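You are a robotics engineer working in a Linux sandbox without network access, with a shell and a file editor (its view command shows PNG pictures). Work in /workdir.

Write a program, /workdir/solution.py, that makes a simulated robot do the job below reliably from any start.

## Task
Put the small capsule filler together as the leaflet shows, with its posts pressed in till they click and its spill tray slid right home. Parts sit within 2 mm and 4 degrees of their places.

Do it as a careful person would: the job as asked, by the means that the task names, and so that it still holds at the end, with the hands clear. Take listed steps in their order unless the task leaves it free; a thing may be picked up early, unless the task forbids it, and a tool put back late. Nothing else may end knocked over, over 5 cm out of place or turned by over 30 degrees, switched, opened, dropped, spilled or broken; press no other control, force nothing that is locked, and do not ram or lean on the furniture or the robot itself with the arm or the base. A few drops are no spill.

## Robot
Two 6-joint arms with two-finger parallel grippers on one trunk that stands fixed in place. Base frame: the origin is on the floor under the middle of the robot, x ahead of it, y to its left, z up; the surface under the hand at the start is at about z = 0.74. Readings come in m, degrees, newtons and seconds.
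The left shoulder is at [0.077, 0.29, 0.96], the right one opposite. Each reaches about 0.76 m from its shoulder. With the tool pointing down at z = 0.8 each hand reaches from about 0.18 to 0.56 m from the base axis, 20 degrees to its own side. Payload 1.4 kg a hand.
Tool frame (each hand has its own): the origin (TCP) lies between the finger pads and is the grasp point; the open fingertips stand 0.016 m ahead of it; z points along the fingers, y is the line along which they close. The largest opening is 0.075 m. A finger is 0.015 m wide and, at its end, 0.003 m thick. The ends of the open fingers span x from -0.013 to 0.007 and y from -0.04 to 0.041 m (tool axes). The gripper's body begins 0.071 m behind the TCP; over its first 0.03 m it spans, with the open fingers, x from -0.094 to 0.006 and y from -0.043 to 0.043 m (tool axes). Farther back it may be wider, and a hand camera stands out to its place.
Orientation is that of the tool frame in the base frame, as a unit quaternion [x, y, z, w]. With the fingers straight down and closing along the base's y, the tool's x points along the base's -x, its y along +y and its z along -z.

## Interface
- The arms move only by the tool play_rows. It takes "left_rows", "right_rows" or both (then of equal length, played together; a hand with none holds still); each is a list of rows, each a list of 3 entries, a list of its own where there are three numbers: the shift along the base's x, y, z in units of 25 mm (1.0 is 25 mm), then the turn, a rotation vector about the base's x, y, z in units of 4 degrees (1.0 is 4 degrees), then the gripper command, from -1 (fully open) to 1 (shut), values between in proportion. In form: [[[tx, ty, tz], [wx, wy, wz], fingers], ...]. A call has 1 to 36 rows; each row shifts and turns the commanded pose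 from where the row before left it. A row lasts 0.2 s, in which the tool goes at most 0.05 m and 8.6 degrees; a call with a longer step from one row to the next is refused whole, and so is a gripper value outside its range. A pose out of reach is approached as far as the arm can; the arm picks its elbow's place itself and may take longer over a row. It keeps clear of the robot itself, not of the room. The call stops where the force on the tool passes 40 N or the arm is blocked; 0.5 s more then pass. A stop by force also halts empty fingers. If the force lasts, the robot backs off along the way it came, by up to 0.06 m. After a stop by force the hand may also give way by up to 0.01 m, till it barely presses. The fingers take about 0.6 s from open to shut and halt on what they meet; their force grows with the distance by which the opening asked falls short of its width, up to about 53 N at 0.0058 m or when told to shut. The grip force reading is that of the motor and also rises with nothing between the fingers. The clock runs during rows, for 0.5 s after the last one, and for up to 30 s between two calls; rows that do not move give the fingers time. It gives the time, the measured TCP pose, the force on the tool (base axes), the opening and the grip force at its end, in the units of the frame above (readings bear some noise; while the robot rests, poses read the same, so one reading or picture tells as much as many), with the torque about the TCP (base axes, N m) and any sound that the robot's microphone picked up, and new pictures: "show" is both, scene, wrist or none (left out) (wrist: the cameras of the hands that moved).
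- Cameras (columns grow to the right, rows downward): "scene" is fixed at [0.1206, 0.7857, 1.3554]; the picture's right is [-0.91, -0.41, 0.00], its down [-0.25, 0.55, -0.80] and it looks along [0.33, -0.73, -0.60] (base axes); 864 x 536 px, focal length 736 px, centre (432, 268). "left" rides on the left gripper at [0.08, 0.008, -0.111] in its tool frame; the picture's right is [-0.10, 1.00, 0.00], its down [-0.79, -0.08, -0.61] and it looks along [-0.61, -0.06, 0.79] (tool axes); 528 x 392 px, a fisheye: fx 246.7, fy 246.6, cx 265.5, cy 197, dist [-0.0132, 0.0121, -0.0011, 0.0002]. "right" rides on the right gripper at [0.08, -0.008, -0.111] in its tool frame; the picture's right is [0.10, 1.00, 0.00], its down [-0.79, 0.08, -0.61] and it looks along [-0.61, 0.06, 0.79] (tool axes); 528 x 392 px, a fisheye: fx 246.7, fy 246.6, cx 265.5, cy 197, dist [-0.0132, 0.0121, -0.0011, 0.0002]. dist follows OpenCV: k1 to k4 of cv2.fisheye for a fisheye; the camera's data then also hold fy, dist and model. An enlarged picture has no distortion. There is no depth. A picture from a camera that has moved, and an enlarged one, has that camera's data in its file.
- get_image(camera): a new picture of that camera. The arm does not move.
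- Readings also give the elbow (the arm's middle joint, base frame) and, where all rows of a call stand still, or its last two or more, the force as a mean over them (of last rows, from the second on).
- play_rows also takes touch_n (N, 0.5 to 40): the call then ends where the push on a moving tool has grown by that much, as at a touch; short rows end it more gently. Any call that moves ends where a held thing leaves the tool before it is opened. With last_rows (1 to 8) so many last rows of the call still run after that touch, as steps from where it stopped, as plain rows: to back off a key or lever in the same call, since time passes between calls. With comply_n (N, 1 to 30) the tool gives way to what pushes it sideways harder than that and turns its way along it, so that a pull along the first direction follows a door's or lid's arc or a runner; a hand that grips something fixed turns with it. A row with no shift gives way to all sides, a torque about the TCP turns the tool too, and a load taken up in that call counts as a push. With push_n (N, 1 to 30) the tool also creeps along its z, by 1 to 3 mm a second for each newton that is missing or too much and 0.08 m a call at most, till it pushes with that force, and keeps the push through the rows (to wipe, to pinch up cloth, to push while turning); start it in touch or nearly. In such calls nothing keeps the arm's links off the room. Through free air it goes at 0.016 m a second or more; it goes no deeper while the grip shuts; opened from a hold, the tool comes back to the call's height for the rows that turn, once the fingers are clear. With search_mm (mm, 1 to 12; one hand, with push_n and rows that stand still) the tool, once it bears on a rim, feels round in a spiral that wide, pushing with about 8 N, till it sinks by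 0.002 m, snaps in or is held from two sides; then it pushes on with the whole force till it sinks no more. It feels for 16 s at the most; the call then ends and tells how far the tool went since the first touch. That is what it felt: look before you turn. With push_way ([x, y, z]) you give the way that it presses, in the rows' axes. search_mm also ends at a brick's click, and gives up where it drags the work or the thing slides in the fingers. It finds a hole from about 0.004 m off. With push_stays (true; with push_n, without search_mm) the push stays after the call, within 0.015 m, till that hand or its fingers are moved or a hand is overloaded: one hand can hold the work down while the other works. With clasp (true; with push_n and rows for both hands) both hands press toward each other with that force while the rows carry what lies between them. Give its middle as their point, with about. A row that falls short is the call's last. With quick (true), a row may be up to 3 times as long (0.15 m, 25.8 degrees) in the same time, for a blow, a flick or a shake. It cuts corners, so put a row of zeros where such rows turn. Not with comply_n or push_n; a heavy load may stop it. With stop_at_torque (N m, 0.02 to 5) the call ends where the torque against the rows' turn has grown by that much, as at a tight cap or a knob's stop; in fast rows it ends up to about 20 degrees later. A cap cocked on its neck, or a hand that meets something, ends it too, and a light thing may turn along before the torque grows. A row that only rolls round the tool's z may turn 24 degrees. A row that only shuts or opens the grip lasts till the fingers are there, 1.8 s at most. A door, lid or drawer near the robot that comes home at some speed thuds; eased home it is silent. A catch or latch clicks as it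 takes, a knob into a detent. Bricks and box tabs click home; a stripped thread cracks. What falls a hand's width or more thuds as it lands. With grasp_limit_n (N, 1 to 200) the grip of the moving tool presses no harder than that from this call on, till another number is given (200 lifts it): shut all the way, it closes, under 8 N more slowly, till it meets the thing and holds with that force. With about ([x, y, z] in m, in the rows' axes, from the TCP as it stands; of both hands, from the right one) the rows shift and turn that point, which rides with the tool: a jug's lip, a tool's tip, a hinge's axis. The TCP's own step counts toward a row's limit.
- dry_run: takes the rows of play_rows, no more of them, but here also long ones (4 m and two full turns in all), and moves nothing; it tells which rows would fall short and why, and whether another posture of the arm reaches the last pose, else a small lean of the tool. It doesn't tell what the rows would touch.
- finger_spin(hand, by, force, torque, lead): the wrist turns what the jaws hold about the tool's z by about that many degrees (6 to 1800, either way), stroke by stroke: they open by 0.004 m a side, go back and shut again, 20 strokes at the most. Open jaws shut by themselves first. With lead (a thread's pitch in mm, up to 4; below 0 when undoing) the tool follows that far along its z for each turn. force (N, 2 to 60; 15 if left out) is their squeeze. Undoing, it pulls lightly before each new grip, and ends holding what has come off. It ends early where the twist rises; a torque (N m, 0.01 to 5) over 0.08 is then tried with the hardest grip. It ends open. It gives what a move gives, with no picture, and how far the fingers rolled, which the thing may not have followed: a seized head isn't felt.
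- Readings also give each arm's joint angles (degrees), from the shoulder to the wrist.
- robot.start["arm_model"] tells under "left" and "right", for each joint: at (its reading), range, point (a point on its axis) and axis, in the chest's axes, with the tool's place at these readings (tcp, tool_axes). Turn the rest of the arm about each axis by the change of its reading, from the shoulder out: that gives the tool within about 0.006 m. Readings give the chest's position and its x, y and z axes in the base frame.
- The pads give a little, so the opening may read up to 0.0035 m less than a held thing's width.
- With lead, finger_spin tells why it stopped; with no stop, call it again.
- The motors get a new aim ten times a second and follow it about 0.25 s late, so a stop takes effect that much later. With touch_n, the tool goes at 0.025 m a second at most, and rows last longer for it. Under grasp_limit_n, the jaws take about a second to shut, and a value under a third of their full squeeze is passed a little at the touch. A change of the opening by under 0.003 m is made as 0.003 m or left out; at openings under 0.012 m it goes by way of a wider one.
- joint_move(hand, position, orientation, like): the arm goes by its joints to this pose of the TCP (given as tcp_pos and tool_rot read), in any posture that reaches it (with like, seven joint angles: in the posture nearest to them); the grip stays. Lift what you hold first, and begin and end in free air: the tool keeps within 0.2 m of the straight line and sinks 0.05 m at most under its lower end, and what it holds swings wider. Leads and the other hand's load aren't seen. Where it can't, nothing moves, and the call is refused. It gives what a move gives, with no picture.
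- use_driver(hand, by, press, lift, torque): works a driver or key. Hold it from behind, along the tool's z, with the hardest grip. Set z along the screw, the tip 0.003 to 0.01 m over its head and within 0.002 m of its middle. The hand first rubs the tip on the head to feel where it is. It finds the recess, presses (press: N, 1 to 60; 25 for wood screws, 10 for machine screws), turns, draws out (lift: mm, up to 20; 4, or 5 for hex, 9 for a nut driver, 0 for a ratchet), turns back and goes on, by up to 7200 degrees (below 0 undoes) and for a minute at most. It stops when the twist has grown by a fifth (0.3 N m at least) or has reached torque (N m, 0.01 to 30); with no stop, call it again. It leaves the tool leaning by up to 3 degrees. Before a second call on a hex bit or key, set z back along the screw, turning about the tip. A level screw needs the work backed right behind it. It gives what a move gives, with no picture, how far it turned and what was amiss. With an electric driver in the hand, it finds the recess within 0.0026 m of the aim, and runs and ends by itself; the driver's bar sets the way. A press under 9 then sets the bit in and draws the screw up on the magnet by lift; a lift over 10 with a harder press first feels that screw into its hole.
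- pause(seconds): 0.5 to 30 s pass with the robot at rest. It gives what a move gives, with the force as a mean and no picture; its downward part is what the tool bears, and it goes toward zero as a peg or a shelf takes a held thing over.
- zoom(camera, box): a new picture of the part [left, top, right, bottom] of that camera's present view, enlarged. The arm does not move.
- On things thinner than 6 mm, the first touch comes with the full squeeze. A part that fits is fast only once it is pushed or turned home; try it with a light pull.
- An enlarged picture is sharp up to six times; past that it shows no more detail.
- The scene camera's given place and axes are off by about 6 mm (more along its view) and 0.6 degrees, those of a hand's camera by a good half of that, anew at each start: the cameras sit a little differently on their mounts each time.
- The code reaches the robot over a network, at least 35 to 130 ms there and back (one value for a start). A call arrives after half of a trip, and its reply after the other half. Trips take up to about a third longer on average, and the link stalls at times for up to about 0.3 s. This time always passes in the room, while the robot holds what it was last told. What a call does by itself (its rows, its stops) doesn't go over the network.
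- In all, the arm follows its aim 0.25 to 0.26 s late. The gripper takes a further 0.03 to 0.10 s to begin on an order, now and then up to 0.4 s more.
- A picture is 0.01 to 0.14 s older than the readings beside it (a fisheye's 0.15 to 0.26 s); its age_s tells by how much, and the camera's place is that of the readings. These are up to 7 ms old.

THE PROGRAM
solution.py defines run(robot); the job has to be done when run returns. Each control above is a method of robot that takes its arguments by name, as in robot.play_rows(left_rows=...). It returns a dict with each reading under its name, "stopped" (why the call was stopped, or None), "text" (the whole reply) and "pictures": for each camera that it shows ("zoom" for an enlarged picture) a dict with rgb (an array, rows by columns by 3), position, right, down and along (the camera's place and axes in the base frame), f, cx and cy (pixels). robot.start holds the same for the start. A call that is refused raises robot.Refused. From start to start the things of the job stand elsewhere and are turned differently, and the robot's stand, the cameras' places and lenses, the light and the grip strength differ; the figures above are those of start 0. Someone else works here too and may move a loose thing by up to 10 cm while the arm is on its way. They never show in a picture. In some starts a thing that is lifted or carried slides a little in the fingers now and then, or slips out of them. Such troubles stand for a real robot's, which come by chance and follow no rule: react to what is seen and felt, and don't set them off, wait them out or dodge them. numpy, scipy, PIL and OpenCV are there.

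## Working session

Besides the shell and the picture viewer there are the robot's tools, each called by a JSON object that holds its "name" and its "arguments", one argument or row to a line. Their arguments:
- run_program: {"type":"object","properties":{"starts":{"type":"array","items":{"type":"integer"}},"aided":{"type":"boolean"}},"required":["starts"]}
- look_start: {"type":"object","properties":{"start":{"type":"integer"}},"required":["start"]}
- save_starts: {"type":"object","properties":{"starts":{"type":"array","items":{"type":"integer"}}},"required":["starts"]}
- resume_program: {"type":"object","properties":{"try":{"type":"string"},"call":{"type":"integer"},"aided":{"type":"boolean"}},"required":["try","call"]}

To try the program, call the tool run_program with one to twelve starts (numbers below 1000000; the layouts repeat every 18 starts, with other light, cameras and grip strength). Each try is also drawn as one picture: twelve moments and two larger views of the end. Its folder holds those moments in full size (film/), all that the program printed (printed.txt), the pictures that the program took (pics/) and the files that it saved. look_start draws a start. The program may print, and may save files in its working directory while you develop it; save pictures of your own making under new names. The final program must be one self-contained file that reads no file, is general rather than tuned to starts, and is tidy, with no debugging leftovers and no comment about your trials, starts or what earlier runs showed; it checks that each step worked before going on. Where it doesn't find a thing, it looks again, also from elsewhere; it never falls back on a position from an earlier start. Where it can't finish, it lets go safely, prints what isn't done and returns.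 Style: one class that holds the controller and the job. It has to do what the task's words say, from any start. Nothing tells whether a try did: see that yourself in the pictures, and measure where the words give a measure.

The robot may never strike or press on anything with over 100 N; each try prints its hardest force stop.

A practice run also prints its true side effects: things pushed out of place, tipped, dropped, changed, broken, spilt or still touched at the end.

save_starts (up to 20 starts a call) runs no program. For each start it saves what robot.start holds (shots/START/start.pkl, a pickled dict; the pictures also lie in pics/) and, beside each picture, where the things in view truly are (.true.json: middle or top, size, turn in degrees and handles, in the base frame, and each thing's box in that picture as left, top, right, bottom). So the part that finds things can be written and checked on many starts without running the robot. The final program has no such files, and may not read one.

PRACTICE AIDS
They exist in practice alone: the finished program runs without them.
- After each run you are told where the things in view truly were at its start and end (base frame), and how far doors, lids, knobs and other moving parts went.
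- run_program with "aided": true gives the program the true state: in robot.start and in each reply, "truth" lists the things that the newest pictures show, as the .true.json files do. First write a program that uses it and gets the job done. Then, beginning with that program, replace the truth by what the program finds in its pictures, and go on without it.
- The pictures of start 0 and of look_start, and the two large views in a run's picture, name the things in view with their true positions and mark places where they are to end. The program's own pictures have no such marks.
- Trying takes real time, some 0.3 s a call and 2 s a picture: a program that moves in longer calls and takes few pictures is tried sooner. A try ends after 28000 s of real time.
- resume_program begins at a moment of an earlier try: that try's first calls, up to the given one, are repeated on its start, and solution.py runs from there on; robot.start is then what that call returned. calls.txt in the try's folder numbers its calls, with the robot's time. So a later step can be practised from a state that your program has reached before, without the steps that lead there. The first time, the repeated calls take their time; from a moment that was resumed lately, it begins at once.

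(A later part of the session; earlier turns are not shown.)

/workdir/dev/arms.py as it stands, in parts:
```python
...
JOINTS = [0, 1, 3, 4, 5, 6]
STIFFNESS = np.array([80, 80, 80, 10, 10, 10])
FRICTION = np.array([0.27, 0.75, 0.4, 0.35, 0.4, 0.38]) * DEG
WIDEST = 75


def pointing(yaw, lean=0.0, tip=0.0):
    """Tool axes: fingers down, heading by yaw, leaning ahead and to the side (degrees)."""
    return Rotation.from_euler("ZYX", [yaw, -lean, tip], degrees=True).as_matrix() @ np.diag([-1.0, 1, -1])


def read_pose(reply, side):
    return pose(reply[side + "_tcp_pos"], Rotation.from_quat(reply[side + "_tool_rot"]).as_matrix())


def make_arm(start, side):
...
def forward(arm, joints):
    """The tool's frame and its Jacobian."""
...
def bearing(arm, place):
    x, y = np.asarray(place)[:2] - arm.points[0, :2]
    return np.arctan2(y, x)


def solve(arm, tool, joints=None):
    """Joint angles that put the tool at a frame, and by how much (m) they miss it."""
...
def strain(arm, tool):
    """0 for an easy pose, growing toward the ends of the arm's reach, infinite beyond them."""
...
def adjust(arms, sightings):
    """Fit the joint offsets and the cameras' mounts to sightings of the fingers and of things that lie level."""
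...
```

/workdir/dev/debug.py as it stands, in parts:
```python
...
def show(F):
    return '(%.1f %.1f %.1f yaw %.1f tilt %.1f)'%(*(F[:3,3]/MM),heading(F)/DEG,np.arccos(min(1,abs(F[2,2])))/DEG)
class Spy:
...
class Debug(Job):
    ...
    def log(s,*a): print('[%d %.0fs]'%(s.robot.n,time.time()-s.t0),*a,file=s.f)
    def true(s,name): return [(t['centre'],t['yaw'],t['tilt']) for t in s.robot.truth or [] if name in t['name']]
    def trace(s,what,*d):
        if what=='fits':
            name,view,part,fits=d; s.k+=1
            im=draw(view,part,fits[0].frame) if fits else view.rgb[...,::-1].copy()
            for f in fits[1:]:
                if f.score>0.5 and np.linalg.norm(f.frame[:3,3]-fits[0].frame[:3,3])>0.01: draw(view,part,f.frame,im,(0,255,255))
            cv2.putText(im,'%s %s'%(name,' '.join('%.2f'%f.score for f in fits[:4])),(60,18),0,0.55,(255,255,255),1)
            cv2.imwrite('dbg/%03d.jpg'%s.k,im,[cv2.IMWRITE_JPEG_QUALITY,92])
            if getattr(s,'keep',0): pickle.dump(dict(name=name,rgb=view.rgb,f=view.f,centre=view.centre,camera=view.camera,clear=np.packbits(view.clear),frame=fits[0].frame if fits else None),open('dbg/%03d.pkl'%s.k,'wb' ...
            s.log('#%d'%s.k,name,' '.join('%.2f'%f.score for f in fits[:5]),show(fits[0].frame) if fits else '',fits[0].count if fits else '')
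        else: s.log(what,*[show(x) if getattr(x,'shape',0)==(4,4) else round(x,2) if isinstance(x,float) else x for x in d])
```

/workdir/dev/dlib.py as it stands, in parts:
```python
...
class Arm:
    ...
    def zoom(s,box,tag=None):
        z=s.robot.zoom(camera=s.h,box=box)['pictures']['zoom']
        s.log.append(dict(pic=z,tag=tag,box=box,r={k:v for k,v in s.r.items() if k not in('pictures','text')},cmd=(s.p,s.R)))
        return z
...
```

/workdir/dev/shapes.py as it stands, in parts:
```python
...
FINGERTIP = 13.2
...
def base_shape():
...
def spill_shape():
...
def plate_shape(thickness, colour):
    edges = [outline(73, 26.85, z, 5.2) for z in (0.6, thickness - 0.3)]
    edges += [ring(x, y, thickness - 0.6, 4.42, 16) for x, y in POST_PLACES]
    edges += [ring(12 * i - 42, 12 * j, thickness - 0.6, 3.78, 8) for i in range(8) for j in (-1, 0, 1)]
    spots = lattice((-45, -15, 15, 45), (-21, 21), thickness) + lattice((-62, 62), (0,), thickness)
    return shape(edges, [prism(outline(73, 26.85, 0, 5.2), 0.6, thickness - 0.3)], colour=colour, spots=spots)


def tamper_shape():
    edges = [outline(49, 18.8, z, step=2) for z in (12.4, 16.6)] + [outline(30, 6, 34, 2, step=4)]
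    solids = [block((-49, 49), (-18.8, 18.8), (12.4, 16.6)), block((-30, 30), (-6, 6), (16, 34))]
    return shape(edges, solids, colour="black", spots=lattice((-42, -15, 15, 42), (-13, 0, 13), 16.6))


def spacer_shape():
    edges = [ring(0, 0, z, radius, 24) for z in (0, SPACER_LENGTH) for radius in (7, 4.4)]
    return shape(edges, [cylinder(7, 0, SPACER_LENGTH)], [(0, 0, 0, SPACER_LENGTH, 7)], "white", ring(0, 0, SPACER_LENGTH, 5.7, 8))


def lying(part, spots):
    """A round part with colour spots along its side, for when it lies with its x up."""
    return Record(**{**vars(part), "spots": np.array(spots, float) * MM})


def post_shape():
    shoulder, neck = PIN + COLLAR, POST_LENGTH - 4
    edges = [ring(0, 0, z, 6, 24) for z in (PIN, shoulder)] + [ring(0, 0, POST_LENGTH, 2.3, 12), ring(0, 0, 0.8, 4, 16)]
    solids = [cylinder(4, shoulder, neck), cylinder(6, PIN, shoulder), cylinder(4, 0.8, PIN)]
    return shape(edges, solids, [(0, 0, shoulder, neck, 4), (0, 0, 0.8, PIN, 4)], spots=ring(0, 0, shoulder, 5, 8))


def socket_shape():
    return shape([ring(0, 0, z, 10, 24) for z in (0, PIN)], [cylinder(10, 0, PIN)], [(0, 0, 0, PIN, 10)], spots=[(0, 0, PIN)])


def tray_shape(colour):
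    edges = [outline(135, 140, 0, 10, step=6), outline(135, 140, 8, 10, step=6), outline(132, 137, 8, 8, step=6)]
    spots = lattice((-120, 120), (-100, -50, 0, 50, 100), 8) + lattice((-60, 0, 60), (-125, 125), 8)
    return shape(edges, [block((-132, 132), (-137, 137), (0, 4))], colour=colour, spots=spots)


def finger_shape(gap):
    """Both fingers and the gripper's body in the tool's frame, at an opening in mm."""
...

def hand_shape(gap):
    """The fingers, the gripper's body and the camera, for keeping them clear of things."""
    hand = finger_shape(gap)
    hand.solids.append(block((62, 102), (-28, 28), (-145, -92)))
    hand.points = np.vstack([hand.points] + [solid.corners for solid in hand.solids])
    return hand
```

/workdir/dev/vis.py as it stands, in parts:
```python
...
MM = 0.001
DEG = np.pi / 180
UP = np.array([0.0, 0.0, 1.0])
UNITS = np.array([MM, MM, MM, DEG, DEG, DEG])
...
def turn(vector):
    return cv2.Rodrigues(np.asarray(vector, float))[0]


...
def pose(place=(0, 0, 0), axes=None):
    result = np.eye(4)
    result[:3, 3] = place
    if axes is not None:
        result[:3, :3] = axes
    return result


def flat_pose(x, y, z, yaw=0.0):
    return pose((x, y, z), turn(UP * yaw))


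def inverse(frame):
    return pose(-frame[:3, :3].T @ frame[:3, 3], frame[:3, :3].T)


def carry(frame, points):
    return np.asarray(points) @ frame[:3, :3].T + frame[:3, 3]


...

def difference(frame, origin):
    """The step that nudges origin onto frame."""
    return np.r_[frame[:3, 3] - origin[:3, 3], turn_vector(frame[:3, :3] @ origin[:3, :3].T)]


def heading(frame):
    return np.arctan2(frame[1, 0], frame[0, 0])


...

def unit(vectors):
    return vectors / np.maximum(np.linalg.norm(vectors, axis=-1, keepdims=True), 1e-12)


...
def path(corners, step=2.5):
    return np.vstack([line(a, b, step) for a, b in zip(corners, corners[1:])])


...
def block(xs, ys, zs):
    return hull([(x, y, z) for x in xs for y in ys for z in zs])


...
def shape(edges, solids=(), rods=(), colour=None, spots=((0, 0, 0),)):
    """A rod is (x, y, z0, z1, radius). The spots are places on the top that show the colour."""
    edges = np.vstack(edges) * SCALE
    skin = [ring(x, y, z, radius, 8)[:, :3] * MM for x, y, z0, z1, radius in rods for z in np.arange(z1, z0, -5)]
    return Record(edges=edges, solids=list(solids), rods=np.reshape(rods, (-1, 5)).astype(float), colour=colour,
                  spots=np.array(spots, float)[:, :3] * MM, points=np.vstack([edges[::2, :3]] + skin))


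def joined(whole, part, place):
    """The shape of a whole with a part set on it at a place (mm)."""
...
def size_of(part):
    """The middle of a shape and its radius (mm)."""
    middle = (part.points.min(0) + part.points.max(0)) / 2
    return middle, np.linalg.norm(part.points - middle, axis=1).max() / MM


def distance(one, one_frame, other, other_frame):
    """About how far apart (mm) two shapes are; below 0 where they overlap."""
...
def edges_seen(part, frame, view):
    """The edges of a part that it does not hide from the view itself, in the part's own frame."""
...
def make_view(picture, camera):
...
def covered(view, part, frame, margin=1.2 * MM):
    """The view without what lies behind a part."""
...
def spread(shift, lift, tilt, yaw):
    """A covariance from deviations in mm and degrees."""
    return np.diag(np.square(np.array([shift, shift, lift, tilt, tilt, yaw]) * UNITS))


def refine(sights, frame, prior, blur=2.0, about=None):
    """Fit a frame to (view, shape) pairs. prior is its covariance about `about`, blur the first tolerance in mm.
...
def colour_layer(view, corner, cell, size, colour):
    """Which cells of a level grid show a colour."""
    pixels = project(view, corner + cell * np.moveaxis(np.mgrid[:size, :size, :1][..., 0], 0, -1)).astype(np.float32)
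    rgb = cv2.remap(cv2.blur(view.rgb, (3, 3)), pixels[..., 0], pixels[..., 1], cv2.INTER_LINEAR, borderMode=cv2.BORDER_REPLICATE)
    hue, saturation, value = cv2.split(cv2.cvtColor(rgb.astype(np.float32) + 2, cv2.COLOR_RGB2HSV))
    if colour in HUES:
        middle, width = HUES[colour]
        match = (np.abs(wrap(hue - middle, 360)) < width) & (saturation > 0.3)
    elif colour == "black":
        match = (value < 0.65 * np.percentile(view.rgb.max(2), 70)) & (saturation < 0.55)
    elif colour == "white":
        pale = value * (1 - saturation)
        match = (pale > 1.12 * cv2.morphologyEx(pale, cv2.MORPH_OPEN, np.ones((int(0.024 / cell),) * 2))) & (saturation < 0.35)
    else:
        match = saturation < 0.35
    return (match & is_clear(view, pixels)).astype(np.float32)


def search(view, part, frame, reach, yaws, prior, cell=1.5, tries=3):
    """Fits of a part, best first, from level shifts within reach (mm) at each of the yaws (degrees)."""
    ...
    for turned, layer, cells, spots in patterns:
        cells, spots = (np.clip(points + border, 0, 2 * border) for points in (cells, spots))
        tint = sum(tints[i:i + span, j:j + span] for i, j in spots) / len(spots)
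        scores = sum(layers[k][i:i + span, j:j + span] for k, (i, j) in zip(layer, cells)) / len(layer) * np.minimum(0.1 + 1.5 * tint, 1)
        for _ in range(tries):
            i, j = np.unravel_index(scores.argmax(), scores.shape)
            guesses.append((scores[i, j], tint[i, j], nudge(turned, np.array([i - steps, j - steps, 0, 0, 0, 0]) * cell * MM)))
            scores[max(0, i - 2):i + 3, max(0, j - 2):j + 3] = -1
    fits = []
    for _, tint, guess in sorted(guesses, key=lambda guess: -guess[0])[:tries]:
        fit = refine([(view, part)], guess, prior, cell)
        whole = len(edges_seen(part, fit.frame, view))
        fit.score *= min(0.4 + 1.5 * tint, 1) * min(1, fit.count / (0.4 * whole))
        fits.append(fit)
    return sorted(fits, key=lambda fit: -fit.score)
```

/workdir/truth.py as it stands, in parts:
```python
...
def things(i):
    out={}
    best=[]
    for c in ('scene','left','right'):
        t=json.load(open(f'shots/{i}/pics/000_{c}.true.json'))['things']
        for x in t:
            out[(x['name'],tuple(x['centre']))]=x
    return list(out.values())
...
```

View /workdir/pics/m.png

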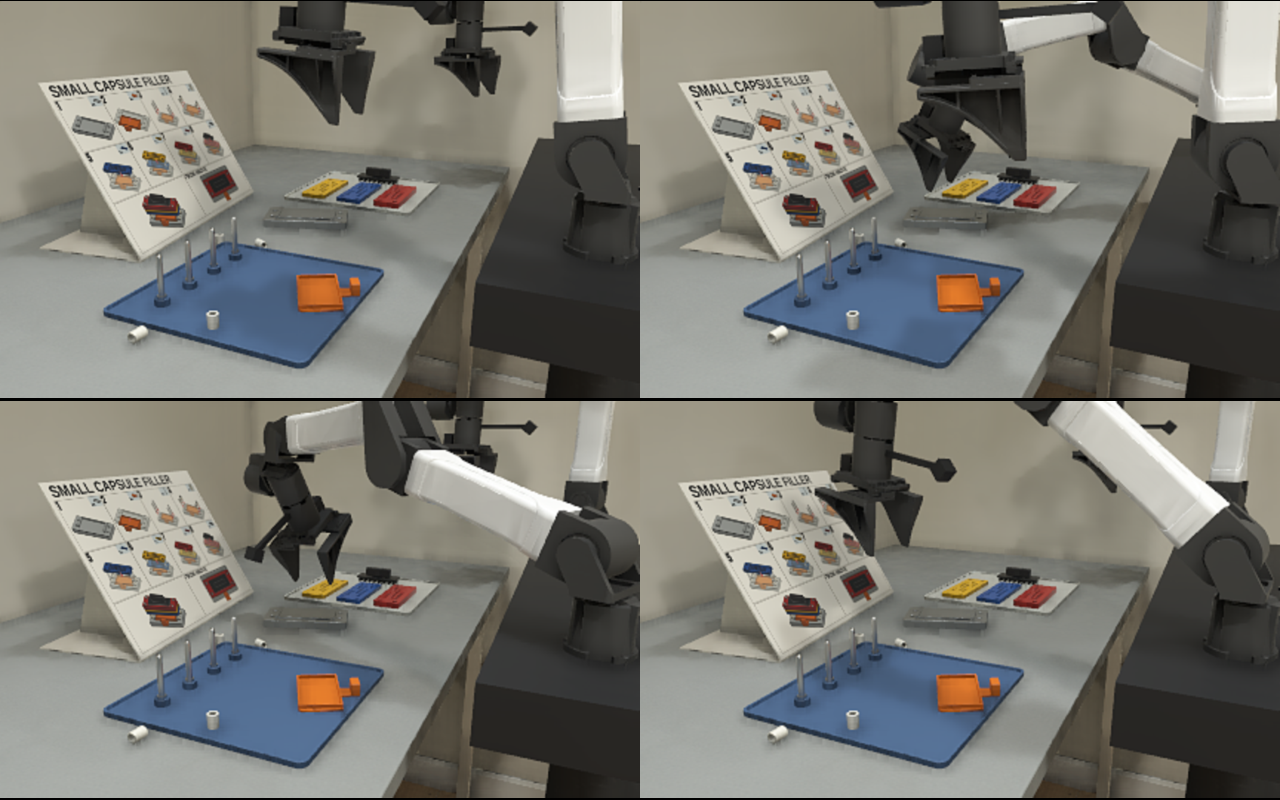

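```bash
cd /workdir; python3 - <<'E'
s=open('dev/vis.py').read()
s=s.replace("& (saturation < 0.35)\n    else:","& (saturation < 0.27)\n    else:")
a=s.index("    fits = []\n    for _, tint, guess")
s=s[:a]+'''    fits = []
    for _, tint, guess in sorted(guesses, key=lambda guess: -guess[0])[:tries]:
        fit = refine([(view, part)], guess, prior, cell)
        rough = refine([(view, part)], guess, prior, max(cell, size_of(part)[1] / 17))
        fit = max(fit, refine([(view, part)], rough.frame, prior, cell, guess), key=lambda fit: fit.score)
        whole = len(edges_seen(part, fit.frame, view))
        fit.score *= min(0.4 + 1.5 * tint, 1) * min(1, fit.count / (0.4 * whole))
        fits.append(fit)
    return sorted(fits, key=lambda fit: -fit.score)
'''
s=s.replace('''def difference(frame, origin):''','''def raised(frame, height):
    """A frame lifted by a height in mm."""
    return pose(frame[:3, 3] + UP * height * MM, frame[:3, :3])


def difference(frame, origin):''')
s=s.replace('''def unit(vectors):''','''def apart(one, other):
    """The level distance (mm) between two places."""
    return np.hypot(*(np.asarray(one)[:2] - np.asarray(other)[:2])) / MM


def tilt_of(frame):
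    return np.arccos(min(1.0, frame[2, 2])) / DEG


def unit(vectors):''')
open('dev/vis.py','w').write(s)

s=open('dev/shapes.py').read()
a=s.index("def hand_shape")
s=s[:a]+'''def hand_shape(gap):
    """The fingers, the gripper's body and the camera, for keeping them clear of things."""
    hand = finger_shape(gap)
    hand.solids[0] = block((-94, 9), (-62, 62), (-105, -66))
    hand.solids.append(block((70, 106), (-22, 22), (-140, -104)))
    hand.points = np.vstack([hand.points] + [solid.corners for solid in hand.solids])
    return hand


def kind(name, part, side, good, period=360, rest=np.eye(4), weight=0.2, slack=0.7, grips=()):
    """A sort of thing. good is the share of its edges that proves it, period the turn after which it looks the same
    (0 if round), rest its frame as it lies on a level place, slack how far (degrees) it may tilt there."""
    return Record(name=name, shape=part, side=side, good=good, period=period, rest=rest, weight=weight, slack=slack, grips=grips)


def grips(place, width, opening, headings, leans, easiest=8, tip=0):
    """Ways to take a thing, with the fingertips down to a place (mm, on the level that it rests on)."""
    return [Record(place=np.array(place) * MM, width=width, opening=opening, heading=yaw, lean=lean,
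                   tip=tip * np.cos(yaw * DEG), cost=abs(lean - easiest) / 20) for yaw in headings for lean in leans]


def all_kinds():
    round_about, both_ways, leans = (0, 30, -30, 60, -60, 90, -90), (0, 180), (-8, 0, 8, 16, 24, 32)
    on_side = turn((0, -np.pi / 2, 0))
    plate_grips = grips((0, 0, 1.5), 54, 68, both_ways, leans, 4)
    kinds = [
        kind("post tray", tray_shape("blue"), "left", 0.4, 180),
        kind("plate tray", tray_shape("grey"), "right", 0.4, 180),
        kind("socket", socket_shape(), "left", 0.5, 0),
        kind("base", base_shape(), "left", 0.4, weight=5, grips=grips((0, -4.5, 5.6), 71, 75, both_ways, leans, tip=8)),
        kind("spill tray", spill_shape(), "left", 0.45, slack=2,
             grips=grips((0, -48, 5), 21.5, 36, (90, -90), leans) + grips((0, -48, 6), 12, 24, both_ways, leans)),
        kind("racked post", joined(socket_shape(), post_shape(), (0, 0, 0)), "left", 0.42, 0, slack=1,
             grips=grips((0, 0, 44), 8, 22, round_about, (6, 13, 20, 28), 13)),
        kind("post", post_shape(), "left", 0.42, 0, slack=2, grips=grips((0, 0, 44), 8, 22, round_about, (6, 13, 20, 28), 13)),
        kind("spacer", spacer_shape(), "left", 0.55, 0, grips=grips((0, 0, 4), 14, 28, round_about, (4, 13, 22, 32), 13)),
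        kind("lying spacer", lying(spacer_shape(), [(7, 0, z) for z in (3, 7, 11, 15)]), "left", 0.45, 180,
             pose((9 * MM, 0, 7 * MM), on_side), grips=grips((0, 0, 1.5), 14, 30, both_ways, (-32, -25, 32, 42))),
        kind("blue plate", plate_shape(9, "blue"), "right", 0.5, 180, weight=0.7, grips=plate_grips),
        kind("yellow plate", plate_shape(9, "yellow"), "right", 0.5, 180, weight=0.7, grips=plate_grips),
        kind("red plate", plate_shape(12, "red"), "right", 0.5, 180, weight=0.9, grips=plate_grips),
        kind("tamper", tamper_shape(), "right", 0.5, 180, weight=0.5, slack=4, grips=grips((0, 0, 20), 13, 30, both_ways, leans)),
    ]
    return {each.name: each for each in kinds}
'''
open('dev/shapes.py','w').write(s)
s=open('dev/arms.py').read()
s=s.replace('''def read_pose(''','''def grip_pose(grip, stance):
    """The tool's frame for a grip on a thing that rests at a stance."""
    tool = pose((0, 0, 0), pointing(grip.heading, grip.lean, grip.tip))
    tips = np.array([(x, y * grip.width / 2, FINGERTIP) for x in (7, -5) for y in (1, -1)]) * MM
    tool[:3, 3] = grip.place - np.r_[carry(tool, PINCH)[:2], carry(tool, tips)[:, 2].min()]
    return stance @ tool


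def read_pose(''')
s=s.replace("WIDEST = 75\n","WIDEST = 75\nPINCH = np.array([1, 0, FINGERTIP - 3]) * MM\n")
open('dev/arms.py','w').write(s)
E
cat > dev/job.py <<'E'
from arms import *

TABLE = 0.74
TRAY_FLOOR = TABLE + 4 * MM
Trouble = RuntimeError
LOOKALIKES = {"spacer": ("spacer", "lying spacer"), "post": ("racked post",)}


class Job:
    def __init__(self, robot):
        self.robot = robot
        self.left, self.right = self.arms = [make_arm(robot.start, side) for side in ("left", "right")]
        self.kinds = all_kinds()
        self.things, self.sightings, self.sounds = [], [], []
        self.base = None
        self.read(robot.start)

    # ---- moving

    def read(self, reply):
        self.reply = reply
        self.sounds += [str(value) for key, value in reply.items() if "sound" in key and value]
        for arm in self.arms:
            angles = np.array(reply[arm.side + "_joint angles"])[JOINTS] * DEG
            exact = solve(arm, read_pose(reply, arm.side), angles)[0]
            arm.joints = angles + np.clip(exact - angles, -0.06 * DEG, 0.06 * DEG)
            arm.gap = reply[arm.side + "_finger_gap"] / MM

    def tool(self, arm):
        return forward(arm, arm.joints + arm.offsets)[0]

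    def play(self, arm, aims, hold=1):
        """Send joint aims as rows."""
        fingers, rows = float(np.clip(1 - 2 * arm.opening / WIDEST, -1, 1)), []
        for joints in aims:
            frame = forward(arm, joints)[0]
            step = difference(frame, arm.aim)
            count = int(max(np.linalg.norm(step[:3]) / 0.048, np.linalg.norm(step[3:]) / (8.3 * DEG))) + 1
            rows += [[(step[:3] / count / 0.025).tolist(), (step[3:] / count / (4 * DEG)).tolist(), fingers]] * count
            arm.aim = frame
        rows += [[[0, 0, 0], [0, 0, 0], fingers]] * hold
        for first in range(0, len(rows), 36):
            self.read(self.robot.play_rows(**{arm.side + "_rows": rows[first:first + 36]}))
            short = [key for key in self.reply if "out of reach" in key]
            if self.reply["stopped"] or short:
                arm.aim = forward(arm, arm.joints)[0]
                raise Trouble(f"the {arm.side} arm stopped: {self.reply['stopped'] or self.reply[short[0]]}")

    def route(self, arm, targets, pace):
        """Joint readings, one for each row, along straight lines through the targets."""
        joints, route = arm.joints + arm.offsets, []
        for target in targets:
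            start = forward(arm, joints)[0]
            end, miss = solve(arm, target)
            if miss > 3 * MM:
                raise Trouble(f"a place is out of the {arm.side} arm's reach")
            length = np.linalg.norm(target[:3, 3] - start[:3, 3])
            count = int(1.4 * max(length / (pace * MM), np.abs(end - joints).max() / (min(8, 0.4 * pace) * DEG))) + 1
            for share in (1 - np.cos(np.arange(1, count + 1) / count * np.pi)) / 2:
                between = joints + share * (end - joints)
                frame = pose(start[:3, 3] + share * (target[:3, 3] - start[:3, 3]), forward(arm, between)[0][:3, :3])
                exact, miss = solve(arm, frame, between)
                route.append(np.clip((exact if miss < MM else between) - arm.offsets, arm.limits[0] + 2 * DEG, arm.limits[1] - 2 * DEG))
            joints = end
        return route

    def follow(self, arm, route, force=(0, 0, 0), hold=1):
        """Lead the joints along a route, ahead by what their friction and the wanted force (one, or one a row) take."""
        forces = np.broadcast_to(force, (len(route), 3)) + (UP * arm.held.kind.weight if arm.held else 0)
        last, sense, aims = arm.joints.copy(), np.zeros(6), []
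        for joints, push in zip(route, forces):
            moving = np.abs(joints - last) > 0.1 * DEG
            sense[moving], last[moving] = np.sign(joints - last)[moving], joints[moving]
            aims.append(joints + arm.bias + sense * arm.friction + forward(arm, joints + arm.offsets)[1][:3].T @ push / STIFFNESS)
        self.play(arm, aims, hold)
        return sense

    def move(self, arm, *targets, pace=30):
        """A move through free air, from which the arm learns its friction and sag."""
        arm.parked = False
        start, route = arm.joints, self.route(arm, targets, pace)
        sense = self.follow(arm, route, hold=2)
        if not (arm.held and arm.held.kind.weight > 2):
            lag = np.clip(route[-1] - arm.joints, -DEG, DEG) * (np.abs(route[-1] - start) > DEG)
            arm.bias += 0.15 * lag
            arm.friction = np.clip(arm.friction + 0.1 * lag * sense, 0.3 * FRICTION, 3 * FRICTION)

    def slide(self, arm, *targets, pace=4, force=(0, 0, 0)):
        """A slow move that may touch things."""
        self.follow(arm, self.route(arm, targets, pace), force)

    def trim(self, arm, point, goal, within=0.5):
        """Bring a point of the tool over a goal by small turns of the wrist."""
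        for attempt in range(8):
            tool, jacobian = forward(arm, arm.joints + arm.offsets)
            error = (goal - carry(tool, point))[:2]
            self.trace("trim", attempt, error / MM)
            if np.linalg.norm(error) < (within + 0.05 * attempt) * MM:
                return
            swing = (jacobian[:3] + np.cross(jacobian[3:].T, tool[:3, :3] @ point).T)[:2, 3:5]
            step = np.r_[0, 0, 0, np.linalg.solve(swing, error), 0]
            step[np.abs(step) < 0.07 * DEG] = 0
            back = np.where(np.abs(step) < 0.3 * DEG, -0.4 * DEG * np.sign(step), 0)
            self.follow(arm, [arm.joints + back] * 2 + [arm.joints + (back + step) / 2, arm.joints + step])

    def open(self, arm, opening):
        arm.opening = opening
        self.play(arm, [], hold=4)

    def park(self, *arms):
        for arm in arms:
            if not arm.parked:
                tool = self.tool(arm)
                place = arm.points[0, :2] + (0.22, 0.06 * np.sign(arm.points[0, 1]))
                self.move(arm, raised(tool, max(0, 0.87 - tool[2, 3]) / MM), pose((*place, 0.97), pointing(bearing(arm, place) / DEG)))
                arm.parked = True

    def distances(self, part, frame, ignore=()):
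        """How far (mm) a shape at a frame is from each of the things near it."""
        middle, radius = size_of(part)
        return [distance(part, frame, thing.shape, thing.frame) for thing in self.things if all(thing is not other for other in ignore)
                and apart(carry(frame, middle), thing.frame[:3, 3]) < radius + thing.radius + 25]

    def cost(self, arm, tool, hand, ignore=()):
        """How awkward a pose is, for the arm's reach and for what stands round the hand."""
        effort = strain(arm, tool)
        if effort == np.inf:
            return effort
        over_floor = (carry(tool, hand.points[hand.points[:, 2] < -10 * MM])[:, 2].min() - TRAY_FLOOR) / MM
        return effort + 3 * np.exp(-np.array([over_floor] + self.distances(hand, tool, ignore)) / 3).sum()

    def travel(self, arm, target, low=30):
        """Go to a pose by the lowest way that is clear, with the other arm out of the way."""
        self.park(*(other for other in self.arms if other is not arm))
        start, hand = self.tool(arm), hand_shape(max(arm.gap, arm.opening))
        bodies = [(hand, np.eye(4))] + ([(arm.held.shape, arm.held.grip)] if arm.held else [])

        def room(tool):
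            return min(min([(carry(tool @ grip, part.points)[:, 2].min() - TABLE) / MM + 18 - low] + self.distances(part, tool @ grip))
                       for part, grip in bodies)

        wanted, ways = min(18, room(start), room(target)) - 1.5, []
        for lift in (None, 0, 15, 30, 50, 70, 90):
            height = max(start[2, 3], target[2, 3]) / MM + (lift or 0)
            way = [] if lift is None else [raised(end, height - end[2, 3] / MM) for end in (start, target) if height > end[2, 3] / MM + 1]
            if all(solve(arm, frame)[1] < 2 * MM for frame in way):
                ways.append((min(room(forward(arm, joints + arm.offsets)[0]) for joints in self.route(arm, way + [target], 22)), way))
                if ways[-1][0] >= wanted:
                    break
        self.move(arm, *max(ways, key=lambda way: way[0])[1], target, pace=20 if arm.held else 30)

    # ---- looking

    def look(self, arm, centre, radius):
        """An enlarged view round a place, with the fingers left out."""
        tool = self.tool(arm)
        x, y, z = carry(inverse(tool @ arm.mount), centre)
        lens, angle = arm.lens, np.arctan2(np.hypot(x, y), z)
        middle = np.array([lens["cx"], lens["cy"]]) + lens["f"] * angle * unit(np.array([x, y]))
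        half = max(20, lens["f"] * np.arctan(radius * MM / np.linalg.norm((x, y, z))))
        box = np.clip(np.r_[middle - half, middle + half], (0, 0, 40, 40), (488, 352, 528, 392))
        picture = self.robot.zoom(camera=arm.side, box=[int(value) for value in box])["pictures"]["zoom"]
        bare = make_view(picture, tool @ arm.mount)
        view = covered(bare, finger_shape(arm.gap), tool)
        view.bare = bare
        return view

    def view_pose(self, arm, centre, height, roll=0, lean=0):
        """A pose, at most this high (mm) and as near to the wish as the arm allows, whose camera shows a place."""
        options, hand = [], hand_shape(arm.opening)
        for more_lean in (0, 10, 20, 30, 40):
            for scale in (1, 0.8, 0.6, 1.6):
                for less_roll in (1, 0.5):
                    tool = pose((0, 0, 0), pointing(bearing(arm, centre) / DEG + roll * less_roll, lean + more_lean))
                    sight = tool[:3, :3] @ (-np.sin(14 * DEG), 0, np.cos(14 * DEG))
                    camera = tool[:3, :3] @ arm.mount[:3, 3]
                    lift = max(height * scale, min(height, 100)) * MM
                    tool[:3, 3] = centre + sight * (lift + camera[2]) / sight[2] - camera
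                    outward = tool[:2, 3] - arm.points[0, :2]
                    tool[:2, 3] += unit(outward) * max(0, 0.21 - np.linalg.norm(outward))
                    options.append((more_lean / 10 + 6 * abs(1 - scale) + 3 * (1 - less_roll), tool))
        for _, tool in sorted(options, key=lambda option: option[0]):
            if strain(arm, tool) < 2.5 and min(self.distances(hand, tool) + [99]) > 14:
                return tool
        raise Trouble(f"the {arm.side} camera can't be brought over a place")

    def fits(self, arm, view, sort, frame, reach, yaws, cell, tries=4):
        """Fits of a sort of thing in a view, best first."""
        known = sum(sighting.arm is arm for sighting in self.sightings)
        prior = spread(8, 2.5, sort.slack, 5) if known > 5 else spread(10, 6, 2.5, 4) if known > 2 else spread(12, 10, 5, 5)
        fits = search(view, sort.shape, frame, reach, yaws if sort.period else [0], prior, cell, tries)
        self.trace("fits", sort.name, view, sort.shape, fits)
        return fits

    def sweep(self, arm, name, centre, reach, height=255):
        """Look from high up for a big thing within reach (mm) of a place."""
        sort = self.kinds[name]
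        size = size_of(sort.shape)[1]
        self.travel(arm, self.view_pose(arm, centre, height))
        view = self.look(arm, centre, min(reach + size, 280))
        fit = self.fits(arm, view, sort, pose(centre), reach, range(0, sort.period, 3), max(2.5, size / 50), 5)[0]
        return (fit, view) if fit.score > sort.good else None

    def seek(self, arm, name, centre, reach):
        """Find a big thing and note it, looking from round about too if the first look fails."""
        for shift in ((0, 0), (-70, 0), (50, 80), (50, -80), (-50, 120), (-50, -120)):
            found = self.sweep(arm, name, centre + np.r_[shift, 0] * MM, reach, 160 if any(shift) else 255)
            if found:
                return self.note(name, found[0].frame)
        raise Trouble(f"the {name} was not found")

    def note(self, name, frame):
        sort = self.kinds[name]
        middle, radius = size_of(sort.shape)
        thing = Record(kind=sort, shape=sort.shape, frame=frame, radius=radius + np.linalg.norm(middle) / MM)
        self.things.append(thing)
        return thing

    def forget(self, *things):
        self.things = [thing for thing in self.things if all(thing is not other for other in things)]

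    def known(self, *names):
        return [thing for thing in self.things if thing.kind.name in names]

    def middle(self, thing):
        return carry(thing.frame, size_of(thing.shape)[0])

    def small_things(self, arm, view, names, centre, reach, cell):
        """The best fit at each place where a view shows one of these sorts, as (name, fit)."""
        for thing in self.things:
            if thing.radius > 70 and "post" not in thing.kind.name and thing.kind.name != "plate tray":
                view = covered(view, thing.shape, thing.frame)
        found, chosen = [], []
        for name in names:
            sort = self.kinds[name]
            fits = self.fits(arm, view, sort, pose(centre) @ sort.rest, reach, range(0, sort.period, 12), cell, 7)
            found += [(fit.score - sort.good, name, fit, carry(fit.frame, size_of(sort.shape)[0])) for fit in fits]
        for margin, name, fit, middle in sorted(found, key=lambda entry: -entry[0]):
            if margin > 0 and all(apart(middle, other) > 13 for _, _, other in chosen):
                chosen.append((name, fit, middle))
        return chosen

    def comb(self, arm, names, centres):
        """Note the small things of these sorts that lie round some places."""
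        for centre in centres:
            self.travel(arm, self.view_pose(arm, centre, 170))
            view = self.look(arm, centre, 140)
            for name, fit, middle in self.small_things(arm, view, names, centre, 120, 1.0):
                twins = [thing for thing in self.known(*names) if apart(self.middle(thing), middle) < 14]
                if all(fit.score > twin.score for twin in twins):
                    self.forget(*twins)
                    self.note(name, fit.frame).score = fit.score

    def locate(self, arm, thing, reach=14):
        """Correct a thing's place from where the hand is now; false if it is not there."""
        radius = size_of(thing.shape)[1]
        view = self.look(arm, self.middle(thing), radius + reach + 6)
        fit = self.fits(arm, view, thing.kind, thing.frame, reach, range(-9, 10, 3), min(1.5, 0.4 + radius / 60), 3)[0]
        if fit.score > thing.kind.good:
            thing.frame, thing.score = fit.frame, fit.score
        return fit.score > thing.kind.good

    # ---- learning where the hands truly are

    def sight(self, arm, fit, view, mark=None, height=TABLE):
        """Learn from a fit of the fingers, or of a marked thing that lies level."""
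        tilt = 0.3 if height == TABLE else 0.8
        covariance = np.linalg.inv(fit.info * np.outer(UNITS, UNITS) + 1e-4 * np.eye(6))
        covariance += np.diag(np.square((0.7, 0.7, 0.7, tilt, tilt, 0.2) if mark else (0.1, 0.1, 0.1, 0.4, 0.4, 0.4)))
        seen = inverse(view.camera) @ fit.frame
        self.sightings.append(Record(arm=arm, mark=mark, joints=arm.joints, seen=seen,
                                     frame=flat_pose(*fit.frame[:2, 3], height, heading(fit.frame)),
                                     weight=np.linalg.inv(np.linalg.cholesky(covariance))))
        errors = adjust(self.arms, self.sightings)
        self.trace("adjusted", np.array(errors).round(), arm.offsets / DEG, difference(arm.mount, arm.given_mount) / UNITS)
        frame = self.tool(arm) @ arm.mount @ seen
        return flat_pose(*frame[:2, 3], height, heading(frame))

    def find_fingers(self, arm):
        sights = []
        for opening in (18, WIDEST):
            self.open(arm, opening)
            view = self.look(arm, carry(self.tool(arm), np.array((5, 0, -10)) * MM), 62).bare
            view.camera = arm.mount
            sights.append((view, finger_shape(arm.gap)))
        guesses = [pose(np.array([x, y, 0]) * MM) for x in range(-12, 13, 4) for y in range(-8, 9, 4)]
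        fits = [refine(sights, guess, spread(5, 5, 0.4, 0.4), 2.5, np.eye(4)) for guess in guesses]
        fit = max(fits, key=lambda fit: fit.score)
        self.trace("fits", "fingers", *sights[0], [fit])
        if fit.score > 0.5:
            self.sight(arm, fit, sights[0][0])

    def calibrate(self, arm, thing, height, views):
        """Look at a thing from several sides: (height, roll, lean) each."""
        mark = (thing.kind.name, getattr(thing, "moves", 0))
        for view_height, roll, lean in views:
            self.travel(arm, self.view_pose(arm, self.middle(thing), view_height, roll, lean))
            view = self.look(arm, self.middle(thing), size_of(thing.shape)[1] + 30)
            yaws = [flip + yaw for flip in ((0, 180) if thing is self.base else (0,)) for yaw in range(-9, 10, 3)]
            fit = self.fits(arm, view, thing.kind, thing.frame, 45, yaws, 2, 5)[0]
            if fit.score > thing.kind.good:
                thing.frame = self.sight(arm, fit, view, mark, height)

    def survey(self):
        """Find the trays, the base and the loose parts, and calibrate both hands on them."""
        self.park(*self.arms)
        trays = []
        for arm, tray, names in ((self.right, "plate tray", ("red plate", "yellow plate", "blue plate", "tamper")),
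                                 (self.left, "post tray", ("spill tray",))):
            self.find_fingers(arm)
            found = self.seek(arm, tray, np.array([0.41, arm.points[0, 1], TABLE]), 160)
            self.forget(found)
            centre = np.r_[found.frame[:2, 3], TRAY_FLOOR]
            self.calibrate(arm, self.seek(arm, names[0], centre, 170), TRAY_FLOOR,
                           [(160, 0, 0), (100, 70, 0), (100, -70, 0), (100, 0, 22), (100, 0, 0)])
            trays.append(self.seek(arm, tray, centre - 4 * MM * UP, 60))
            trays[-1].frame = flat_pose(*trays[-1].frame[:2, 3], TABLE, heading(trays[-1].frame))
            for name in names[1:]:
                self.seek(arm, name, centre, 170)
        self.comb(self.left, LOOKALIKES["spacer"] + LOOKALIKES["post"],
                  [centre + np.array([x, y, 0]) * MM for x, y in ((-90, 100), (90, 100), (90, -100), (-90, -100))])
        self.base = self.seek(self.left, "base", (trays[0].frame[:3, 3] + trays[1].frame[:3, 3]) / 2, 120)
        for arm in self.arms:
            self.calibrate(arm, self.base, TABLE, [(75, 0, 0), (80, 60, 0), (80, -60, 0), (70, 0, 20)])

    # ---- taking and putting

    def stance(self, arm, thing):
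        """Where a thing rests; a round thing is taken to face away from the arm."""
        stance = thing.frame @ inverse(thing.kind.rest)
        return stance if thing.kind.period else stance @ flat_pose(0, 0, 0, bearing(arm, stance[:3, 3]) - heading(stance))

    def best_place(self, arm, grip, hand, places, bound=np.inf, ignore=()):
        """The cheapest (cost, frame) of places, each a (cost, frame), for a thing held at a grip."""
        best = (bound, None)
        for price, frame in sorted(places, key=lambda place: place[0]):
            if price < best[0]:
                best = min(best, (price + self.cost(arm, frame @ inverse(grip), hand, ignore), frame), key=lambda place: place[0])
        return best

    def plan(self, arm, thing, places):
        """The (cost, grip) that best suits both the taking of a thing and one of its places."""
        stance = self.stance(arm, thing)
        frame, hands, options = stance @ thing.kind.rest, {}, []
        for grip in thing.kind.grips:
            tool = grip_pose(grip, stance)
            if grip.opening not in hands:
                hands[grip.opening] = hand_shape(grip.opening)
            options.append((grip.cost + self.cost(arm, tool, hands[grip.opening], [thing]), grip, tool))
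        best = (np.inf, None)
        for price, grip, tool in sorted(options, key=lambda option: option[0]):
            if price < best[0]:
                more, place = self.best_place(arm, inverse(tool) @ frame, hands[grip.opening], places, best[0] - price, [thing])
                best = best if place is None else (price + more, grip)
        return best

    def approach(self, arm, thing, places):
        """Hover over a thing and see that it is still there; gives the grip, or None if the thing is gone."""
        for _ in range(4):
            price, grip = self.plan(arm, thing, places)
            if price > 25:
                raise Trouble(f"there is no way to take the {thing.kind.name}")
            self.trace("grip", thing.kind.name, price, grip.heading, grip.lean)
            tool = grip_pose(grip, self.stance(arm, thing))
            hover = thing.shape.points[:, 2].max() / MM - grip.place[2] / MM
            arm.opening = grip.opening
            self.travel(arm, raised(tool, hover + 22))
            if not self.locate(arm, thing):
                return None
            if np.abs(difference(grip_pose(grip, self.stance(arm, thing)), tool) / UNITS).max() < 8:
                self.move(arm, raised(grip_pose(grip, self.stance(arm, thing)), hover + 5), pace=12)
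                return grip if self.locate(arm, thing, 6) else None
        return None

    def trace(self, *details):
        pass
E
cat > solution.py <<'E'
import sys; sys.path.insert(0,'/workdir/dev')
from debug import *
def run(robot):
    s=Debug(robot); s.keep=0
    s.survey()
    s.dump()
    s.save('survey')
E
python3 - <<'E'
s=open('/workdir/dev/debug.py').read()
s=s.replace("    def trace(s,what,*d):",'''    def dump(s):
        for t in s.things: s.log('   ',t.kind.name,show(t.frame),'%.2f'%getattr(t,'score',0))
    def save(s,tag):
        d={k:v for k,v in vars(s).items() if k not in('robot','f','reply','t0')}; d['calls']=s.robot.n
        pickle.dump(d,open(tag+'.state','wb')); s.log('saved',tag)
    @classmethod
    def load(c,robot,path):
        s=c.__new__(c); d=pickle.load(open('/workdir/runs/'+path+'.state','rb')); vars(s).update(d)
        s.f=open('log.txt','w',buffering=1); s.k=0; s.t0=time.time(); os.makedirs('dbg',exist_ok=True)
        s.robot=Spy(robot,s); s.robot.n=d['calls']; s.kinds=all_kinds()
        for t in s.things+[a.held for a in s.arms if a.held]:
            same=t.shape is t.kind.shape; t.kind=s.kinds[t.kind.name]
            if same: t.shape=t.kind.shape
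        s.read(robot.start); return s
    def trace(s,what,*d):''')
open('/workdir/dev/debug.py','w').write(s)
E
```

```text
(no output)
```

{"name": "run_program", "arguments": {
  "starts": [0,9,17],
  "aided": true
}}

```text
start 0: the program crashed; ended at 32 s after 16 calls; force stops 0; side effects: none; picture: runs/015_start0/film.png
truly, at the start (base frame, m): filler base middle [0.363, 0.0, 0.751], turned 171.0 degrees; spill tray middle [0.31, 0.252, 0.753], turned -77.0 degrees; spacer middle [0.505, 0.239, 0.753], turned -165.0 degrees; spacer middle [0.457, 0.407, 0.753], turned -67.0 degrees; spacer middle [0.362, 0.369, 0.753], turned 67.0 degrees; spacer middle [0.352, 0.151, 0.753], turned -156.0 degrees; narrow body plate middle [0.366, -0.209, 0.748], turned -93.0 degrees; narrow middle plate middle [0.448, -0.214, 0.748], turned -93.0 degrees; narrow capping plate middle [0.285, -0.205, 0.75], turned -93.0 degrees; narrow tamper middle [0.359, -0.333, 0.761], turned -3.0 degrees; guide post middle [0.436, 0.367, 0.777], turned -77.0 degrees; guide post middle [0.448, 0.313, 0.777], turned -77.0 degrees; guide post middle [0.461, 0.258, 0.777], turned -77.0 degrees; guide post middle [0.473, 0.203, 0.777], turned -77.0 degrees; post tray middle [0.372, 0.266, 0.747], turned -77.0 degrees; plate tray middle [0.364, -0.245, 0.744], turned -93.0 degrees
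truly, at the end (base frame, m): filler base middle [0.363, 0.0, 0.751], turned 171.0 degrees; spill tray middle [0.31, 0.252, 0.753], turned -77.0 degrees; spacer middle [0.505, 0.239, 0.753], turned -165.0 degrees; spacer middle [0.457, 0.407, 0.753], turned -67.0 degrees; spacer middle [0.362, 0.369, 0.753], turned 67.0 degrees; spacer middle [0.352, 0.151, 0.753], turned -156.0 degrees; narrow body plate middle [0.366, -0.209, 0.748], turned -93.0 degrees; narrow middle plate middle [0.448, -0.214, 0.748], turned -93.0 degrees; narrow capping plate middle [0.285, -0.205, 0.75], turned -93.0 degrees; narrow tamper middle [0.359, -0.333, 0.761], turned -3.0 degrees; guide post middle [0.436, 0.367, 0.777], turned -77.0 degrees; guide post middle [0.448, 0.313, 0.777], turned -77.0 degrees; guide post middle [0.461, 0.258, 0.777], turned -77.0 degrees; guide post middle [0.473, 0.203, 0.777], turned -77.0 degrees; plate tray middle [0.364, -0.245, 0.744], turned -93.0 degrees; post tray middle [0.372, 0.266, 0.747], turned -77.0 degrees
Traceback (most recent call last):
  File "solution.py", line 5, in run
    s.survey()
    ~~~~~~~~^^
  File "/workdir/dev/job.py", line 314, in survey
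    self.calibrate(arm, self.seek(arm, names[0], centre, 170), TRAY_FLOOR,
    ~~~~~~~~~~~~~~^^^^^^^^^^^^^^^^^^^^^^^^^^^^^^^^^^^^^^^^^^^^^^^^^^^^^^^^
  File "/workdir/dev/job.py", line 297, in calibrate
    self.travel(arm, self.view_pose(arm, self.middle(thing), view_height, roll, lean))
                     ~~~~~~~~~~~~~~^^^^^^^^^^^^^^^^^^^^^^^^^^^^^^^^^^^^^^^^^^^^^^^^^^
  File "/workdir/dev/job.py", line 185, in view_pose
    raise Trouble(f"the {arm.side} camera can't be brought over a place")
RuntimeError: the right camera can't be brought over a place

start 9: the program crashed; ended at 28 s after 16 calls; force stops 0; side effects: none; picture: runs/015_start9/film.png
truly, at the start (base frame, m): filler base middle [0.463, -0.085, 0.751], turned -53.0 degrees; spill tray middle [0.336, 0.168, 0.753], turned -83.0 degrees; spacer middle [0.318, 0.279, 0.753], turned 10.0 degrees; spacer middle [0.352, 0.086, 0.753], turned 81.0 degrees; spacer middle [0.435, 0.19, 0.753], turned -110.0 degrees; spacer middle [0.56, 0.205, 0.746], turned -82.0 degrees; narrow body plate middle [0.389, -0.337, 0.748], turned -91.0 degrees; narrow middle plate middle [0.471, -0.339, 0.748], turned -91.0 degrees; narrow capping plate middle [0.307, -0.336, 0.75], turned -91.0 degrees; narrow tamper middle [0.465, -0.458, 0.761], turned -162.0 degrees; guide post middle [0.473, 0.269, 0.777], turned -83.0 degrees; guide post middle [0.48, 0.213, 0.777], turned -83.0 degrees; guide post middle [0.486, 0.158, 0.777], turned -83.0 degrees; guide post middle [0.493, 0.102, 0.777], turned -83.0 degrees; plate tray middle [0.389, -0.373, 0.744], turned -91.0 degrees; post tray middle [0.399, 0.175, 0.747], turned -83.0 degrees
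truly, at the end (base frame, m): filler base middle [0.463, -0.085, 0.751], turned -53.0 degrees; spill tray middle [0.336, 0.168, 0.753], turned -83.0 degrees; spacer middle [0.318, 0.279, 0.753], turned 10.0 degrees; spacer middle [0.352, 0.086, 0.753], turned 81.0 degrees; spacer middle [0.435, 0.19, 0.753], turned -110.0 degrees; spacer middle [0.56, 0.205, 0.746], turned -82.0 degrees; narrow body plate middle [0.389, -0.337, 0.748], turned -91.0 degrees; narrow middle plate middle [0.471, -0.339, 0.748], turned -91.0 degrees; narrow capping plate middle [0.307, -0.336, 0.75], turned -91.0 degrees; narrow tamper middle [0.465, -0.458, 0.761], turned -162.0 degrees; guide post middle [0.473, 0.269, 0.777], turned -83.0 degrees; guide post middle [0.48, 0.213, 0.777], turned -83.0 degrees; guide post middle [0.486, 0.158, 0.777], turned -83.0 degrees; guide post middle [0.493, 0.102, 0.777], turned -83.0 degrees; plate tray middle [0.389, -0.373, 0.744], turned -91.0 degrees; post tray middle [0.399, 0.175, 0.747], turned -83.0 degrees
Traceback (most recent call last):
  File "solution.py", line 5, in run
    s.survey()
    ~~~~~~~~^^
  File "/workdir/dev/job.py", line 314, in survey
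    self.calibrate(arm, self.seek(arm, names[0], centre, 170), TRAY_FLOOR,
    ~~~~~~~~~~~~~~^^^^^^^^^^^^^^^^^^^^^^^^^^^^^^^^^^^^^^^^^^^^^^^^^^^^^^^^
  File "/workdir/dev/job.py", line 297, in calibrate
    self.travel(arm, self.view_pose(arm, self.middle(thing), view_height, roll, lean))
                     ~~~~~~~~~~~~~~^^^^^^^^^^^^^^^^^^^^^^^^^^^^^^^^^^^^^^^^^^^^^^^^^^
  File "/workdir/dev/job.py", line 185, in view_pose
    raise Trouble(f"the {arm.side} camera can't be brought over a place")
RuntimeError: the right camera can't be brought over a place

start 17: the program ran to its end; ended at 150 s after 76 calls; force stops 0; side effects: none; picture: runs/015_start17/film.png
truly, at the start (base frame, m): filler base middle [0.528, 0.025, 0.751], turned 19.0 degrees; spill tray middle [0.367, 0.293, 0.753], turned -62.0 degrees; spacer middle [0.608, 0.192, 0.749], turned 9.0 degrees; spacer middle [0.539, 0.175, 0.746], turned 63.0 degrees; spacer middle [0.453, 0.43, 0.753], turned 16.0 degrees; spacer middle [0.518, 0.484, 0.746], turned -3.0 degrees; narrow body plate middle [0.503, -0.192, 0.748], turned -90.0 degrees; narrow middle plate middle [0.585, -0.192, 0.748], turned -90.0 degrees; narrow capping plate middle [0.421, -0.192, 0.75], turned -90.0 degrees; narrow tamper middle [0.502, -0.316, 0.761], turned 0.0 degrees; guide post middle [0.545, 0.409, 0.777], turned -90.0 degrees; guide post middle [0.545, 0.353, 0.777], turned -90.0 degrees; guide post middle [0.545, 0.297, 0.777], turned -90.0 degrees; guide post middle [0.545, 0.241, 0.777], turned -90.0 degrees; post tray middle [0.46, 0.325, 0.747], turned -90.0 degrees; plate tray middle [0.503, -0.228, 0.744], turned -90.0 degrees
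truly, at the end (base frame, m): filler base middle [0.528, 0.025, 0.751], turned 19.0 degrees; spill tray middle [0.367, 0.293, 0.753], turned -62.0 degrees; spacer middle [0.608, 0.192, 0.749], turned 9.0 degrees; spacer middle [0.539, 0.175, 0.746], turned 63.0 degrees; spacer middle [0.453, 0.43, 0.753], turned 16.0 degrees; spacer middle [0.518, 0.484, 0.746], turned -3.0 degrees; narrow body plate middle [0.503, -0.192, 0.748], turned -90.0 degrees; narrow middle plate middle [0.585, -0.192, 0.748], turned -90.0 degrees; narrow capping plate middle [0.421, -0.192, 0.75], turned -90.0 degrees; narrow tamper middle [0.502, -0.316, 0.761], turned 0.0 degrees; guide post middle [0.545, 0.409, 0.777], turned -90.0 degrees; guide post middle [0.545, 0.353, 0.777], turned -90.0 degrees; guide post middle [0.545, 0.297, 0.777], turned -90.0 degrees; guide post middle [0.545, 0.241, 0.777], turned -90.0 degrees; filler leaflet middle [0.792, 0.112, 0.873], turned -83.0 degrees; plate tray middle [0.503, -0.228, 0.744], turned -90.0 degrees
```

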